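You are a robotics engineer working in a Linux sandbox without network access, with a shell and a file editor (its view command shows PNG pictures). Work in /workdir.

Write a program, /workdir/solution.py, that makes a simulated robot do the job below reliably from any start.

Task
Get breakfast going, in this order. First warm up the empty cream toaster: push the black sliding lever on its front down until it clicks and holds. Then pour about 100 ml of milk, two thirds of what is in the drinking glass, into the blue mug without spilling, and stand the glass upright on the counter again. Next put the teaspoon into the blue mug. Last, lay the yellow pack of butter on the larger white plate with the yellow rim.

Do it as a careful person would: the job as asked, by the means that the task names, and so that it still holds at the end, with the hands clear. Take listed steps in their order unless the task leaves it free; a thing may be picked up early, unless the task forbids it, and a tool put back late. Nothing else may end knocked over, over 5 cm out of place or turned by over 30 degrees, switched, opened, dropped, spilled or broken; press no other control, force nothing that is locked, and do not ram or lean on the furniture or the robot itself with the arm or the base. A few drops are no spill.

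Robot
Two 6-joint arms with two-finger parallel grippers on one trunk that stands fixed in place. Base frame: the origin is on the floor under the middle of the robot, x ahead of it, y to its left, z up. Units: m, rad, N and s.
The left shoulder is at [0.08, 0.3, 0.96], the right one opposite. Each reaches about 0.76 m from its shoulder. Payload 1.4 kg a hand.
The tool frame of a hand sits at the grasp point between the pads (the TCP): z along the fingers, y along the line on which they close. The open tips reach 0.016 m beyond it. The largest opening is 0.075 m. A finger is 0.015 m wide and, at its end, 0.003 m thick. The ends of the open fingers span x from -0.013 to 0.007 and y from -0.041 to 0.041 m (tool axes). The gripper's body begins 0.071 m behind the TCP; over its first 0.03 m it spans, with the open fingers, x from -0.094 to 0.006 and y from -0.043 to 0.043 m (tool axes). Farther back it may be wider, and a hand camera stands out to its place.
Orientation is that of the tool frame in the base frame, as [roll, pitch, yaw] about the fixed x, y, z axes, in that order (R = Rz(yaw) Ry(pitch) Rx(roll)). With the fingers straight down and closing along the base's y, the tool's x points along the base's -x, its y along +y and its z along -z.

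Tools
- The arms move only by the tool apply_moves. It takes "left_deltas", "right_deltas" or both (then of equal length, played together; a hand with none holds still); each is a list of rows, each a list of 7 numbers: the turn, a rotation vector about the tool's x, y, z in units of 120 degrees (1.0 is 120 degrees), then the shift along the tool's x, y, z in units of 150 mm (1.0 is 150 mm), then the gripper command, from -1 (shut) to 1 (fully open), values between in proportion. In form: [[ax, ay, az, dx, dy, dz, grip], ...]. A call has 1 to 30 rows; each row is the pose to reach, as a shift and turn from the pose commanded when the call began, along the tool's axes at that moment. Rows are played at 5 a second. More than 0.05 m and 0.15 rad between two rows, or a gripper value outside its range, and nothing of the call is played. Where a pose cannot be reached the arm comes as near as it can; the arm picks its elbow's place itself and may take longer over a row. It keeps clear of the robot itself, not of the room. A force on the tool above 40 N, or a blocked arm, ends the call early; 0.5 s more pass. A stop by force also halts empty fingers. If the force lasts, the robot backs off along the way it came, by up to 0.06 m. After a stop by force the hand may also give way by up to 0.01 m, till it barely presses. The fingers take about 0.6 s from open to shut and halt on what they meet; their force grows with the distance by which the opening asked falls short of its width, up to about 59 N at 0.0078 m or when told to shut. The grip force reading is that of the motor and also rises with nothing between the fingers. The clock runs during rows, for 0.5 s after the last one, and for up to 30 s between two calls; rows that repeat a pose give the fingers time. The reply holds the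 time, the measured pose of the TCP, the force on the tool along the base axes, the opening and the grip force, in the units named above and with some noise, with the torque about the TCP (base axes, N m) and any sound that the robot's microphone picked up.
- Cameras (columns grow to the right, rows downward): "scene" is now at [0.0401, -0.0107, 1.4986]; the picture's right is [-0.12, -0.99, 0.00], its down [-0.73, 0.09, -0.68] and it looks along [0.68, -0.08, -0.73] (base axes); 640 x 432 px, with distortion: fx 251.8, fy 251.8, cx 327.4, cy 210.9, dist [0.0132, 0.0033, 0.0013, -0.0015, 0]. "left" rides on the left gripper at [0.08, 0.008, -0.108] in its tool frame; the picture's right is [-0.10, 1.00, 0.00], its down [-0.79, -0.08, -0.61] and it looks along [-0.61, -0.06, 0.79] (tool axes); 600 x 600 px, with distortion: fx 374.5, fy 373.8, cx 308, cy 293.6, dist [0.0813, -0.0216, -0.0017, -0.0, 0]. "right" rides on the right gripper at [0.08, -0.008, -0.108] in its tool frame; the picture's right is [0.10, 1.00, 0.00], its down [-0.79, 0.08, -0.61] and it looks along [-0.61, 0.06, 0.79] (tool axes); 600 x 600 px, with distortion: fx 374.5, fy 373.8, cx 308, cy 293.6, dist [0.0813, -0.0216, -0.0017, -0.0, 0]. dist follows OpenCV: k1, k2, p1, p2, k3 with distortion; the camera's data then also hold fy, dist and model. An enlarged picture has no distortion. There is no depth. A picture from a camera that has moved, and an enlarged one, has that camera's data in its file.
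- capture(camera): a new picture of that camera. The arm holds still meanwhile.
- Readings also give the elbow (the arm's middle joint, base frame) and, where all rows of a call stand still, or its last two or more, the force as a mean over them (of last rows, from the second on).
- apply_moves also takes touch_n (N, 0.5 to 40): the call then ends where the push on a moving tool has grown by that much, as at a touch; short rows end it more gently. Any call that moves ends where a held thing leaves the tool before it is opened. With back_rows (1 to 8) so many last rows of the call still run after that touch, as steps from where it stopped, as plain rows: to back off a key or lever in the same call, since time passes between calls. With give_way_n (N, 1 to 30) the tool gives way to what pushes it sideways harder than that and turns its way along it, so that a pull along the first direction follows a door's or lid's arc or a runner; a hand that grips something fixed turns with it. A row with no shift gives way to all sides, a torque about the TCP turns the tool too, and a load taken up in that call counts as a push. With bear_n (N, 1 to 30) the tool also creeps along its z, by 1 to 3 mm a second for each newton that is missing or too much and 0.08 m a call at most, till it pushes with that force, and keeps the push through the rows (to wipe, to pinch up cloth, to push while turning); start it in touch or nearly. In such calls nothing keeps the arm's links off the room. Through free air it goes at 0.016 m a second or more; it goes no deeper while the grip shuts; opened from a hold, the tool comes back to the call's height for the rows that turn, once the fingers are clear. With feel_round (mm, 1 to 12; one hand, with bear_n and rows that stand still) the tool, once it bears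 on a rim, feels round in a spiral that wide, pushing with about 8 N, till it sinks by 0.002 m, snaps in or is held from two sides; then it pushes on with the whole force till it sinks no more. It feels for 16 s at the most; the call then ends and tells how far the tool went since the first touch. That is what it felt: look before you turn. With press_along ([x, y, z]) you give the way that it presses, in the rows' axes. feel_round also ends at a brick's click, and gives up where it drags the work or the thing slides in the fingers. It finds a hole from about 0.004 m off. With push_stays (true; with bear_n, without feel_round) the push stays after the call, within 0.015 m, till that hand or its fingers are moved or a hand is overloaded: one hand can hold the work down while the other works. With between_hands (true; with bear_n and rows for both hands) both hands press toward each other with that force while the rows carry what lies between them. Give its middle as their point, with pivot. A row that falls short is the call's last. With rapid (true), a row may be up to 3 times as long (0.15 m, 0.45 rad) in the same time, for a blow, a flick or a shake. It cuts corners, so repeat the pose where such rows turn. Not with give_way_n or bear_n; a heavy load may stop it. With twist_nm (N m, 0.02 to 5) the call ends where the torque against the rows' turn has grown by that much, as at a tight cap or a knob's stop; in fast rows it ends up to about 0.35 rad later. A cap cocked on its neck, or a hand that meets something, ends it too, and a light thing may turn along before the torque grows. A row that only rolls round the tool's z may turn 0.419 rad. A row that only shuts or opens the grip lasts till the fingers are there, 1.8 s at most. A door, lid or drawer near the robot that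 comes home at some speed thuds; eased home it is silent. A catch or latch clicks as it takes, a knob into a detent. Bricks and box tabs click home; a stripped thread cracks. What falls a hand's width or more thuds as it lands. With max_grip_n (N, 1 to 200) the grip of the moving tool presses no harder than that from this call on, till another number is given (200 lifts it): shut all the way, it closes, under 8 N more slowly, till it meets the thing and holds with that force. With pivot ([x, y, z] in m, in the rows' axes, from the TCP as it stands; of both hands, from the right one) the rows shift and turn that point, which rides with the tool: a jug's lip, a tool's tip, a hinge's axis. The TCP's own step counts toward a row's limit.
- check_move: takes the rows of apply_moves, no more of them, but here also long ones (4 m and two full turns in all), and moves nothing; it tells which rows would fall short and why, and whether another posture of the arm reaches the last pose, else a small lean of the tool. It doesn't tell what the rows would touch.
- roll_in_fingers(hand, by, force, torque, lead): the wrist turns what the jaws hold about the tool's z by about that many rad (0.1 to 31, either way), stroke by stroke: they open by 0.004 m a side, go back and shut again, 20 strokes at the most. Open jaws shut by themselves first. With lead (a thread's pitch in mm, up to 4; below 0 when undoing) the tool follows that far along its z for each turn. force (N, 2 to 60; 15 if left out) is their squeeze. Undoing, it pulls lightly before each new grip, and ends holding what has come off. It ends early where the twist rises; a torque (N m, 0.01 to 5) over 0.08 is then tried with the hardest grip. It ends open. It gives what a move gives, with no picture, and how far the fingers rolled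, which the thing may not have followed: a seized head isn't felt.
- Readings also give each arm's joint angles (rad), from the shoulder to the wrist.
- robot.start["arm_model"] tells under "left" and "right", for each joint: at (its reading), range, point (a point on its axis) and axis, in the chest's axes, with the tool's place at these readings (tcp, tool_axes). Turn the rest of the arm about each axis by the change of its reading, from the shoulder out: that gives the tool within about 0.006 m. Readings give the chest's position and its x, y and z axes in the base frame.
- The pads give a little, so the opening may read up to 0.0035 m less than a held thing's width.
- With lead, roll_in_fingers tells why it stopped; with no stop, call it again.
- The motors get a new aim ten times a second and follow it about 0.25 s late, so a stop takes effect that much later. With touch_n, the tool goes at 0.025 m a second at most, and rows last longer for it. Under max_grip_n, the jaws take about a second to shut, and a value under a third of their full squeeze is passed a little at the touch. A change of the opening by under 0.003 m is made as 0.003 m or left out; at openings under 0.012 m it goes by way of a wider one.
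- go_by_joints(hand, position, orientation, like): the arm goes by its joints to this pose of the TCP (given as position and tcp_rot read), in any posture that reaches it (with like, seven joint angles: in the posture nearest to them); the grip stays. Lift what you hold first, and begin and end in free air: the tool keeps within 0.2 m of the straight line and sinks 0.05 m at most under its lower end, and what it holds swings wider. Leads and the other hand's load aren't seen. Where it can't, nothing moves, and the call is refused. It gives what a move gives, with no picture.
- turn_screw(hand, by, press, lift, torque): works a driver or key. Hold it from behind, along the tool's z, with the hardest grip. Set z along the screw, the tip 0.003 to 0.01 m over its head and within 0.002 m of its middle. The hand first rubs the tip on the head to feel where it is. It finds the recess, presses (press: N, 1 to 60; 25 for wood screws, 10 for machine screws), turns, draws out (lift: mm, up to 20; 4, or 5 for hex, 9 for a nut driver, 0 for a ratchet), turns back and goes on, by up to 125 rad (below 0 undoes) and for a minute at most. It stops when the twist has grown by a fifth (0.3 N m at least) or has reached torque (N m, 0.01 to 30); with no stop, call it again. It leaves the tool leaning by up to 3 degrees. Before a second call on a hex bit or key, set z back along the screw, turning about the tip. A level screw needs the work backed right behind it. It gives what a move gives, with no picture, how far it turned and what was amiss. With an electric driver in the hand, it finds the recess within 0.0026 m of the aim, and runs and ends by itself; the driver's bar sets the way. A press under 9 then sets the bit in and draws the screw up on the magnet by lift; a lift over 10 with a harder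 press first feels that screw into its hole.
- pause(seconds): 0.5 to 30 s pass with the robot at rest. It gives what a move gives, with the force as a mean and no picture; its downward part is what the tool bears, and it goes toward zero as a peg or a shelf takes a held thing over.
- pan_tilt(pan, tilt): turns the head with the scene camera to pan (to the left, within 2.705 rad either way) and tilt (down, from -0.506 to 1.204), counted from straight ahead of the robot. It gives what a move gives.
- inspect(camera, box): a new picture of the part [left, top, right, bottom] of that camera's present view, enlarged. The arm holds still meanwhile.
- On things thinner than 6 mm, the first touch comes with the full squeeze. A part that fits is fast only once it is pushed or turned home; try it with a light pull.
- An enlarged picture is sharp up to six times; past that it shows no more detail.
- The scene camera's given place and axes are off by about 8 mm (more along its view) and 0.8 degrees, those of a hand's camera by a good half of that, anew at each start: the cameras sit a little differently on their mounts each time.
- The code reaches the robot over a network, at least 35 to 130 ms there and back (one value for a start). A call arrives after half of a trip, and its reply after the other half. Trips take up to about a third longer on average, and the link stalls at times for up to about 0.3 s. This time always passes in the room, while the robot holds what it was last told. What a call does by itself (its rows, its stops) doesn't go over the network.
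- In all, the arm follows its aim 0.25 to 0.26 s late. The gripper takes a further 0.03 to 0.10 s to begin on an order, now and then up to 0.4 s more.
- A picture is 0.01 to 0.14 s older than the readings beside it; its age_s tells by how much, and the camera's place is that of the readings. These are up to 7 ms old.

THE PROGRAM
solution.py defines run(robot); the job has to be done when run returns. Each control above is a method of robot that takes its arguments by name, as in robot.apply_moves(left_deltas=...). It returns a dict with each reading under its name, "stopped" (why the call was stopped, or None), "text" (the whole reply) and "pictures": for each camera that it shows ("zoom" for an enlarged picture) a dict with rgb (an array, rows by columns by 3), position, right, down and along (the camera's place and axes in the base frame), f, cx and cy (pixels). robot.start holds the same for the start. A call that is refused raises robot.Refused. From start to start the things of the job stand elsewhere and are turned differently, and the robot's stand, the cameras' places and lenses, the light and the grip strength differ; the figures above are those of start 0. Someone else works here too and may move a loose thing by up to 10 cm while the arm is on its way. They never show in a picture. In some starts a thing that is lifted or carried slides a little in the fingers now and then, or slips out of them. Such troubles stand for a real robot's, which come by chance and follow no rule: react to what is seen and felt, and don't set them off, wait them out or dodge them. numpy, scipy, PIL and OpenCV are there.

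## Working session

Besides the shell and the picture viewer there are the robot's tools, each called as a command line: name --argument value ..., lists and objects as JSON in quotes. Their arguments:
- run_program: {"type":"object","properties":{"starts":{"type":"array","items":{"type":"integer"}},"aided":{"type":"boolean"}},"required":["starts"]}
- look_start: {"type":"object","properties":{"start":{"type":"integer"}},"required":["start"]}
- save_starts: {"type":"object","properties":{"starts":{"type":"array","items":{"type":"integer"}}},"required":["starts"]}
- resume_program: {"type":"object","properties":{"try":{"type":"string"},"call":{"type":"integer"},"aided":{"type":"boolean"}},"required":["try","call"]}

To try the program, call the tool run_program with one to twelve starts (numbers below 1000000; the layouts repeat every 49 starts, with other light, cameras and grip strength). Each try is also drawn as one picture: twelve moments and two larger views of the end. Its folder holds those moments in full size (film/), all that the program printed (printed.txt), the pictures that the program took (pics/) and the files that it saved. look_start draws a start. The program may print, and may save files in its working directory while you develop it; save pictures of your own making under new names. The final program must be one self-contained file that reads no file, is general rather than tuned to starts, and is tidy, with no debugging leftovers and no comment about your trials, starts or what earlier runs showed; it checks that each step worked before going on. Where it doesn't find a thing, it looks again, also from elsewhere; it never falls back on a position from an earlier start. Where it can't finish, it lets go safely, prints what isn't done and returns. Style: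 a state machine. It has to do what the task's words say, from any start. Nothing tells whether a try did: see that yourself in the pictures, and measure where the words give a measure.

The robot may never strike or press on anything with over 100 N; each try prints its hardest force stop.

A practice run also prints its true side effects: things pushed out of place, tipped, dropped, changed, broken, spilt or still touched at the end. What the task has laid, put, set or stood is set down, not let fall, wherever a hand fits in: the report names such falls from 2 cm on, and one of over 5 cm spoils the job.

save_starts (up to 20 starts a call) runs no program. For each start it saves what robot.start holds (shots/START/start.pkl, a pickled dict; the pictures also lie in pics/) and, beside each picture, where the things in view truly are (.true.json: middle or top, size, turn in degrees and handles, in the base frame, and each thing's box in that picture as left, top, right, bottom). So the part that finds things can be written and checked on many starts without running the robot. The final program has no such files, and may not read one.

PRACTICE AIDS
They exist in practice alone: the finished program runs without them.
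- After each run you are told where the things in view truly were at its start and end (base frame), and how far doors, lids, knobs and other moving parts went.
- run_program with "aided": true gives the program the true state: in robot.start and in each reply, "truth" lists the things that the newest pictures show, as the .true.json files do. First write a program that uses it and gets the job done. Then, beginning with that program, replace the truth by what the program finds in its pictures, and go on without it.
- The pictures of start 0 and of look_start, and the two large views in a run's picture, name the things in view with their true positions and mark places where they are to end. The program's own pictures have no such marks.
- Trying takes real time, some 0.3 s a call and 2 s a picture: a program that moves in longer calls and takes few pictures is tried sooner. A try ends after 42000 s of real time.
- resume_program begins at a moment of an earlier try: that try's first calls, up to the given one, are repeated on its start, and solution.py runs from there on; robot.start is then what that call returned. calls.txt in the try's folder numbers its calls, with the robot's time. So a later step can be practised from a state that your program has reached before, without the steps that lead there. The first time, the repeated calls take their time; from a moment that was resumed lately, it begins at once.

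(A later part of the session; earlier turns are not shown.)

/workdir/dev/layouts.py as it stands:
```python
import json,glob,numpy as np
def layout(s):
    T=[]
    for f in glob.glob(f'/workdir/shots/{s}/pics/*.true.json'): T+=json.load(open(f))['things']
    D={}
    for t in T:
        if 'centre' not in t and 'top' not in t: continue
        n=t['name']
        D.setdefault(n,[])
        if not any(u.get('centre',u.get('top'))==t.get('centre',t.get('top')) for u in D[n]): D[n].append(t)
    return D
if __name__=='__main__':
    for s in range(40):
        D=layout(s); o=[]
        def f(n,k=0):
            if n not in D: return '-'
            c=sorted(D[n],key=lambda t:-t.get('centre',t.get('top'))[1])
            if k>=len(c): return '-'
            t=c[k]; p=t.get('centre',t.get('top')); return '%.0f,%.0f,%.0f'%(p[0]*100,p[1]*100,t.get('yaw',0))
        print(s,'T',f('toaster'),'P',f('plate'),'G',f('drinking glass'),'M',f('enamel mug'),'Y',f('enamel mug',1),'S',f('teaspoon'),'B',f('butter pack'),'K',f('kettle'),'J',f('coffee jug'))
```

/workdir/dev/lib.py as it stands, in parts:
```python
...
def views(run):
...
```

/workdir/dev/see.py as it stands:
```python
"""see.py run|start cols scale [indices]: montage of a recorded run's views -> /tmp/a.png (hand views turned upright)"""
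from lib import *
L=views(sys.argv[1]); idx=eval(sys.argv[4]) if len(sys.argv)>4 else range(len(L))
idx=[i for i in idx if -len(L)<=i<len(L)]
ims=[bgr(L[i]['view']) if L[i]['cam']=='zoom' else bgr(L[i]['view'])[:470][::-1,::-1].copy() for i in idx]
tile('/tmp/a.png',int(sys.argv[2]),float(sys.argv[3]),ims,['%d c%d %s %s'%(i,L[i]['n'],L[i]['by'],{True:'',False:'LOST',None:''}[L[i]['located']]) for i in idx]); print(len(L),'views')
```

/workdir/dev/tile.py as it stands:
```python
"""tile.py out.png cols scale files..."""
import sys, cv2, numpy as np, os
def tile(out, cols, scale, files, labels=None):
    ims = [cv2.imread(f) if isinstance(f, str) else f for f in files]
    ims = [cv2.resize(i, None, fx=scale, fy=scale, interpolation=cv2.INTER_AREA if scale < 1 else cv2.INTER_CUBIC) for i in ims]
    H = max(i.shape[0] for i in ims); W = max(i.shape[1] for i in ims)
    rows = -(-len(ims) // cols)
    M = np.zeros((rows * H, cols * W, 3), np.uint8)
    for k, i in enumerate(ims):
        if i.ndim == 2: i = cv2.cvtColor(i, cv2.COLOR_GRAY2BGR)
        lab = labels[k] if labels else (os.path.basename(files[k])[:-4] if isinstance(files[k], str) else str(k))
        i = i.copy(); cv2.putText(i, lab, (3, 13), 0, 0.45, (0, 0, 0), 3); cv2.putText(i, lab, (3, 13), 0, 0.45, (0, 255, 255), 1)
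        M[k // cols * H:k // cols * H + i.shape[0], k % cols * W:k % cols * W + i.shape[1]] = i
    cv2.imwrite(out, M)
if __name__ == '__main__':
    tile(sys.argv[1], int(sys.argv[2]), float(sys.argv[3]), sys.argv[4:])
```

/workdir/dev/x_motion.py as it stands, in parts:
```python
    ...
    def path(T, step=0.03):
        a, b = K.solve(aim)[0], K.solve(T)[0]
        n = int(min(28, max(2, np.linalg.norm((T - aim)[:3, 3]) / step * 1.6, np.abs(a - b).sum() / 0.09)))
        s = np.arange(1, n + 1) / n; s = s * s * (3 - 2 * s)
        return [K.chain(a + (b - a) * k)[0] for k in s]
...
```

View /workdir/start0/pics/000_scene.png

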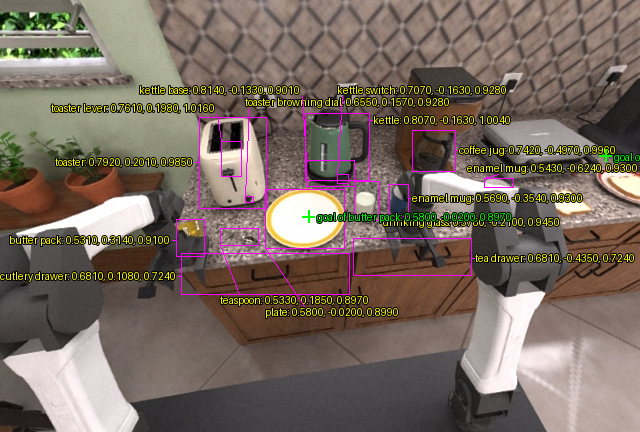

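```bash
cd /workdir && python3 dev/layouts.py; ls runs/009_start0; cat runs/009_start0/printed.txt | head -80
```

```text
0 T 79,20,-84 P 58,-2,0 G 58,-21,-104 M 57,-35,-106 Y 54,-62,160 S 53,18,-124 B 53,31,20 K 81,-16,-104 J 74,-50,176
1 T - P 58,-2,0 G 55,-24,123 M 55,-45,-116 Y 54,-62,160 S 51,18,38 B 51,33,30 K 81,-16,-104 J 74,-50,176
2 T 79,20,-84 P 58,-2,0 G 54,-20,0 M 49,-40,-90 Y 54,-62,160 S 49,19,128 B 55,34,-52 K - J -
3 T - P 58,-2,0 G 60,-20,-160 M 50,-40,160 Y 54,-62,160 S 52,18,54 B 52,35,31 K 81,-16,-104 J 74,-50,176
4 T 79,15,-84 P 58,-7,0 G 49,-26,177 M 59,-38,75 Y - S 51,18,174 B 54,31,-172 K - J -
5 T - P 58,-2,0 G 56,-26,13 M 55,-38,-164 Y 54,-62,160 S 56,24,74 B 49,37,-177 K 81,-16,-104 J 74,-50,176
6 T 79,20,-84 P 58,-2,0 G 56,-28,-121 M 56,-40,-88 Y 54,-62,160 S 53,21,175 B 57,31,-76 K 81,-16,-104 J 74,-50,176
7 T - P 63,-7,0 G 55,-26,114 M 68,-34,-69 Y 59,-67,160 S 56,10,-15 B 56,30,-142 K - J -
8 T 79,20,-84 P 56,-6,-89 G 50,-30,179 M 53,-46,-161 Y 54,-62,160 S 51,19,-157 B 55,32,-63 K - J -
9 T 79,15,-84 P 58,-7,0 G 55,-25,176 M 56,-50,-91 Y 54,-67,160 S 52,12,3 B 52,24,62 K 81,-21,-104 J -
10 T - P 63,-7,0 G 61,-33,25 M 60,-49,-76 Y 59,-67,160 S 56,15,-165 B 59,30,14 K - J -
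11 T 79,15,-84 P 58,-7,0 G 54,-31,-103 M 53,-44,63 Y 54,-67,160 S 50,15,-157 B 57,29,-105 K 81,-21,-104 J 74,-55,176
12 T 79,20,-84 P 58,-2,0 G 59,-20,-77 M 61,-32,22 Y 54,-62,160 S 53,20,145 B 55,32,173 K 81,-16,-104 J 74,-50,176
13 T 79,25,-84 P 58,3,0 G 61,-16,166 M 51,-22,-86 Y 54,-57,160 S 51,22,19 B 53,32,46 K - J 74,-45,176
14 T - P 63,3,0 G 56,-16,78 M 56,-27,-172 Y 59,-57,160 S 59,27,-55 B 60,40,-84 K - J 79,-45,176
15 T 79,15,-84 P 58,-7,0 G 52,-26,90 M 56,-47,-133 Y 54,-67,160 S 50,14,-174 B 58,29,89 K - J -
16 T - P 63,-2,0 G 54,-20,175 M 67,-29,-103 Y 59,-62,160 S 59,22,-20 B 62,36,152 K - J -
17 T 79,25,-84 P 58,3,0 G 48,-16,77 M 58,-42,-82 Y - S 54,28,140 B 54,39,-10 K - J 74,-45,176
18 T 79,25,-84 P 58,3,0 G 61,-16,95 M 50,-23,-85 Y 54,-57,160 S 48,26,-119 B 57,40,-36 K - J -
19 T - P 63,-2,0 G 64,-21,101 M 61,-42,-83 Y 59,-62,160 S 59,22,-6 B 63,33,158 K - J -
20 T 79,20,-84 P 58,-2,0 G 60,-20,-91 M 50,-32,149 Y 54,-62,160 S 51,18,-158 B 56,30,-8 K - J -
21 T - P 58,-2,0 G 61,-20,-3 M 58,-46,-102 Y 54,-62,160 S 57,21,-63 B 50,34,-21 K 81,-16,-104 J 74,-50,176
22 T - P 58,-2,0 G 53,-25,-107 M 51,-40,-114 Y 54,-62,160 S 52,21,-58 B 51,35,-39 K - J -
23 T 79,20,-84 P 58,-2,0 G 49,-21,-120 M 50,-43,-45 Y 54,-62,160 S 52,18,45 B 58,34,-107 K - J -
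24 T - P 63,3,0 G 54,-25,103 M 66,-24,178 Y 59,-57,160 S 55,24,72 B 64,35,-92 K - J 79,-45,176
25 T 79,25,-84 P 58,3,0 G 58,-15,-175 M 56,-42,-84 Y 54,-57,160 S 48,28,110 B 66,40,-172 K - J 74,-45,176
26 T - P 58,-2,0 G 60,-21,-166 M 51,-39,-150 Y 54,-62,160 S 50,19,167 B 49,37,-2 K - J -
27 T 79,25,-84 P 58,3,0 G 56,-14,176 M 51,-40,-111 Y 54,-57,160 S 54,24,-41 B 51,38,-19 K - J -
28 T 79,25,-84 P 58,3,0 G 54,-20,73 M 53,-33,62 Y 54,-57,160 S 53,22,-161 B 52,38,-83 K - J -
29 T 79,25,-84 P 58,3,0 G 57,-15,170 M 51,-37,-154 Y 54,-57,160 S 55,24,162 B 56,37,-30 K - J -
30 T - P 63,3,0 G 55,-16,75 M 56,-33,125 Y 59,-57,160 S 57,24,-16 B 57,37,-110 K - J 79,-45,176
31 T 79,20,-84 P 58,-2,0 G 63,-21,-87 M 49,-38,92 Y 54,-62,160 S 57,18,42 B 58,34,105 K - J -
32 T 79,20,-84 P 58,-2,0 G 57,-21,170 M 60,-34,74 Y 54,-62,160 S 50,20,-146 B 60,35,-91 K 81,-16,-104 J 74,-50,176
33 T 79,20,-84 P 58,-2,0 G 51,-24,-3 M 56,-36,-100 Y 54,-62,160 S 51,20,-26 B 58,36,-76 K - J -
34 T - P 63,-2,0 G 58,-21,175 M 55,-42,74 Y 59,-62,160 S 61,17,177 B 60,35,-22 K - J -
35 T 79,15,-84 P 58,-7,0 G 54,-25,0 M 54,-37,-33 Y - S 53,14,8 B 58,25,94 K - J -
36 T 79,25,-84 P 58,3,0 G 59,-16,-170 M 50,-31,121 Y 54,-57,160 S 57,25,101 B 60,42,157 K - J -
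37 T - P 63,3,0 G 59,-18,-154 M 55,-31,-21 Y 59,-57,160 S 61,28,-15 B 61,38,139 K - J -
38 T 79,20,-84 P 58,-2,0 G 59,-20,-77 M 50,-45,-176 Y 54,-62,160 S 54,18,-31 B 55,31,166 K 81,-16,-104 J 74,-50,176
39 T 79,20,-84 P 58,-2,0 G 48,-22,4 M 55,-45,177 Y 54,-62,160 S 56,18,-147 B 55,34,25 K - J -
calls.txt
film
film.png
log.pkl
pics
printed.txt
solution.py
[ 11.  -3.   0. -14. -51.  -0.] [ -7.   3. -18.  18.  60.   1.] [ 6.2 -2.7  4.9] None []
     [ 10.  -3.   1. -13. -51.   2.]
[  4.  -1. -10.  -8. -35.   0.] [-11.   4. -27.  26.  94.  -1.] [ 4.5 -1.7  4.9] None []
     [  3.  -1.  -9.  -7. -37.   4.]
[  4.   0. -18.  -8. -28.  -1.] [-14.   4. -38.  33. 122.  -3.] [ 5.  -2.1  6.6] None []
     [  4.   0. -17.  -7. -30.   3.]
[  4.  -0. -30.  -6. -32.  -0.] [-18.   5. -45.  39. 154.  -7.] [ 4.7 -0.6  7. ] None []
     [  4.   0. -29.  -6. -31.   3.]
[  4.   0. -40.  -7. -29.  -1.] [-22.   5. -55.  46. 181.  -8.] [1.2 0.2 7.4] None []
     [  4.   1. -39.  -6. -30.   3.]
[  5.  -0. -51.  -5. -34.   1.] [-27.   5. -63.  50. 215. -12.] [ 2.8 -1.4  7.9] None []
     [  5.   1. -50.  -5. -34.   5.]
[  1.   2. -74.   6.  10.  -0.] [-28.   4. -60.  43. 204. -15.] [-1.6  0.3  6.6] None []
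     [  1.   2. -73.   7.  11.   4.]
[  6.  -1. -75.  -6. -28.  -2.] [-33.   5. -72.  49. 231. -17.] [ 2.3 -1.1  9.4] None []
     [  6.  -1. -73.  -4. -29.   2.]
[  6.  -1. -75. -11. -39.   0.] [-39.   6. -84.  60. 270. -21.] [ 1.7 -1.2 12.6] None []
     [  6.  -2. -73. -10. -40.   2.]
[  6.  -2. -76. -11. -39.  -4.] [-44.   8. -95.  70. 308. -19.] [-5.5  0.9 11. ] None []
     [  6.  -3. -74. -11. -42.  -1.]
[  6.  -3. -75. -12. -37.  -3.] [ -50.   12. -106.   80.  344.  -19.] [-1.1 -0.4 13.3] None []
     [  6.  -4. -74. -12. -41.  -2.]
[  6.  -3. -75. -12. -33.  -5.] [ -56.   15. -118.   90.  378.  -16.] [-7.   1.6 14.3] None []
     [  6.  -4. -73. -11. -37.  -2.]
0.03299999999999996
0.07549999999999993
glass [ 0.5787 -0.192   0.89  ] 0.05508791974568711 153.99855776650097 [56.2222 73.9016] [[ 0.864  0.18  -0.469]
 [-0.002 -0.     0.068]]
True (array([ 0.5786, -0.1915,  0.89  ]), np.float64(0.056210412887656595), np.float64(0.9432826070175772))
True (array([ 0.5784, -0.1915,  0.89  ]), np.float64(0.05606508374045922), np.float64(0.9451954949590935))
opening 0.0673 [-0.0023 -0.0005 -0.0008 -0.0089  0.0131 -0.0069]
pour [-80.      18.8191] 0.1408804194957203
located True [-0.009 -0.    -0.017 -0.029  0.06   0.006]
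located True [-0.007 -0.002 -0.016 -0.038  0.054  0.   ] 62.41717245156381
located True [-0.009 -0.    -0.015 -0.026  0.053  0.006]
located True [-0.006 -0.004 -0.014 -0.039  0.042 -0.001] 66.26178515222466
  [86 heard: pop]
located True [-0.008 -0.    -0.013 -0.028  0.047  0.01 ]
located True [-0.005 -0.002 -0.013 -0.042  0.039  0.002] 70.06565784038177
(array([ 0.5762, -0.1893,  0.89  ]), np.float64(0.027142471124285077), np.float64(0.8241941895445544))
```

```bash
cd /workdir && python3 - <<'E'
import sys; sys.path.insert(0,'dev')
from lib import *
L=views('009_start0')
print([(i,e['cam'][0],e['n']) for i,e in enumerate(L)])
E
python3 dev/see.py 009_start0 5 0.5 "range(22,42)"; cat runs/009_start0/calls.txt | awk '{print $1,$2,$3,$4,$5}' | sed -n '1,200p' | tr '\n' ';' | cut -c1-3500
```

```text
[(0, 'z', 7), (1, 'z', 8), (2, 'z', 9), (3, 'z', 10), (4, 'l', 13), (5, 'l', 16), (6, 'l', 19), (7, 'l', 23), (8, 'l', 25), (9, 'l', 27), (10, 'l', 29), (11, 'l', 31), (12, 'l', 33), (13, 'l', 35), (14, 'l', 37), (15, 'l', 39), (16, 'l', 41), (17, 'l', 43), (18, 'l', 45), (19, 'l', 48), (20, 'z', 50), (21, 'r', 53), (22, 'r', 55), (23, 'r', 58), (24, 'r', 62), (25, 'r', 64), (26, 'r', 66), (27, 'r', 68), (28, 'r', 70), (29, 'r', 73), (30, 'z', 74), (31, 'r', 77), (32, 'r', 79), (33, 'r', 82), (34, 'z', 83), (35, 'r', 87), (36, 'r', 89), (37, 'r', 92), (38, 'z', 93), (39, 'r', 97), (40, 'r', 99), (41, 'z', 104)]
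42 views
1 2.0 s apply_moves ;2 5.0 s apply_moves ;3 7.0 s apply_moves ;4 9.9 s apply_moves ;5 11.1 s pan_tilt ;6 11.2 s capture ;7 11.3 s inspect ;8 11.3 s inspect ;9 11.4 s inspect ;10 11.5 s inspect ;11 14.5 s apply_moves ;12 19.9 s apply_moves ;13 20.0 s capture ;14 22.5 s apply_moves ;15 25.4 s apply_moves ;16 25.5 s capture ;17 28.0 s apply_moves ;18 29.0 s apply_moves ;19 29.1 s capture ;20 30.5 s apply_moves ;21 31.5 s apply_moves ;22 33.1 s apply_moves ;23 33.2 s capture ;24 35.2 s apply_moves ;25 35.3 s capture ;26 37.4 s apply_moves ;27 37.4 s capture ;28 39.5 s apply_moves ;29 39.6 s capture ;30 41.6 s apply_moves ;31 41.7 s capture ;32 43.8 s apply_moves ;33 43.9 s capture ;34 46.0 s apply_moves ;35 46.1 s capture ;36 48.2 s apply_moves ;37 48.2 s capture ;38 50.3 s apply_moves ;39 50.4 s capture ;40 52.5 s apply_moves ;41 52.6 s capture ;42 54.7 s apply_moves ;43 54.8 s capture ;44 56.9 s apply_moves ;45 57.0 s capture ;46 60.7 s apply_moves ;47 62.7 s apply_moves ;48 62.8 s capture ;49 68.1 s apply_moves ;50 68.2 s inspect ;51 69.8 s apply_moves ;52 75.0 s apply_moves ;53 75.1 s capture ;54 79.2 s apply_moves ;55 79.2 s capture ;56 82.2 s apply_moves ;57 83.2 s apply_moves ;58 83.2 s capture ;59 85.3 s apply_moves ;60 86.3 s apply_moves ;61 89.7 s apply_moves ;62 89.8 s capture ;63 92.2 s apply_moves ;64 92.3 s capture ;65 95.1 s apply_moves ;66 95.2 s capture ;67 101.5 s apply_moves ;68 101.6 s capture ;69 106.9 s apply_moves ;70 107.0 s capture ;71 111.2 s apply_moves ;72 115.1 s apply_moves ;73 115.2 s capture ;74 115.7 s inspect ;75 118.3 s pause ;76 124.3 s apply_moves ;77 124.4 s capture ;78 129.8 s apply_moves ;79 129.9 s capture ;80 134.9 s apply_moves ;81 139.2 s apply_moves ;82 139.3 s capture ;83 140.0 s inspect ;84 142.6 s pause ;85 146.3 s apply_moves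 ;86 150.1 s apply_moves ;87 150.2 s capture ;88 155.6 s apply_moves ;89 155.7 s capture ;90 161.5 s apply_moves ;91 166.6 s apply_moves ;92 166.7 s capture ;93 167.5 s inspect ;94 170.1 s pause ;95 173.9 s apply_moves ;96 177.7 s apply_moves ;97 177.8 s capture ;98 184.0 s apply_moves ;99 184.1 s capture ;100 186.9 s apply_moves ;101 189.5 s apply_moves ;102 193.7 s apply_moves ;103 198.2 s apply_moves ;104 198.3 s inspect ;
```

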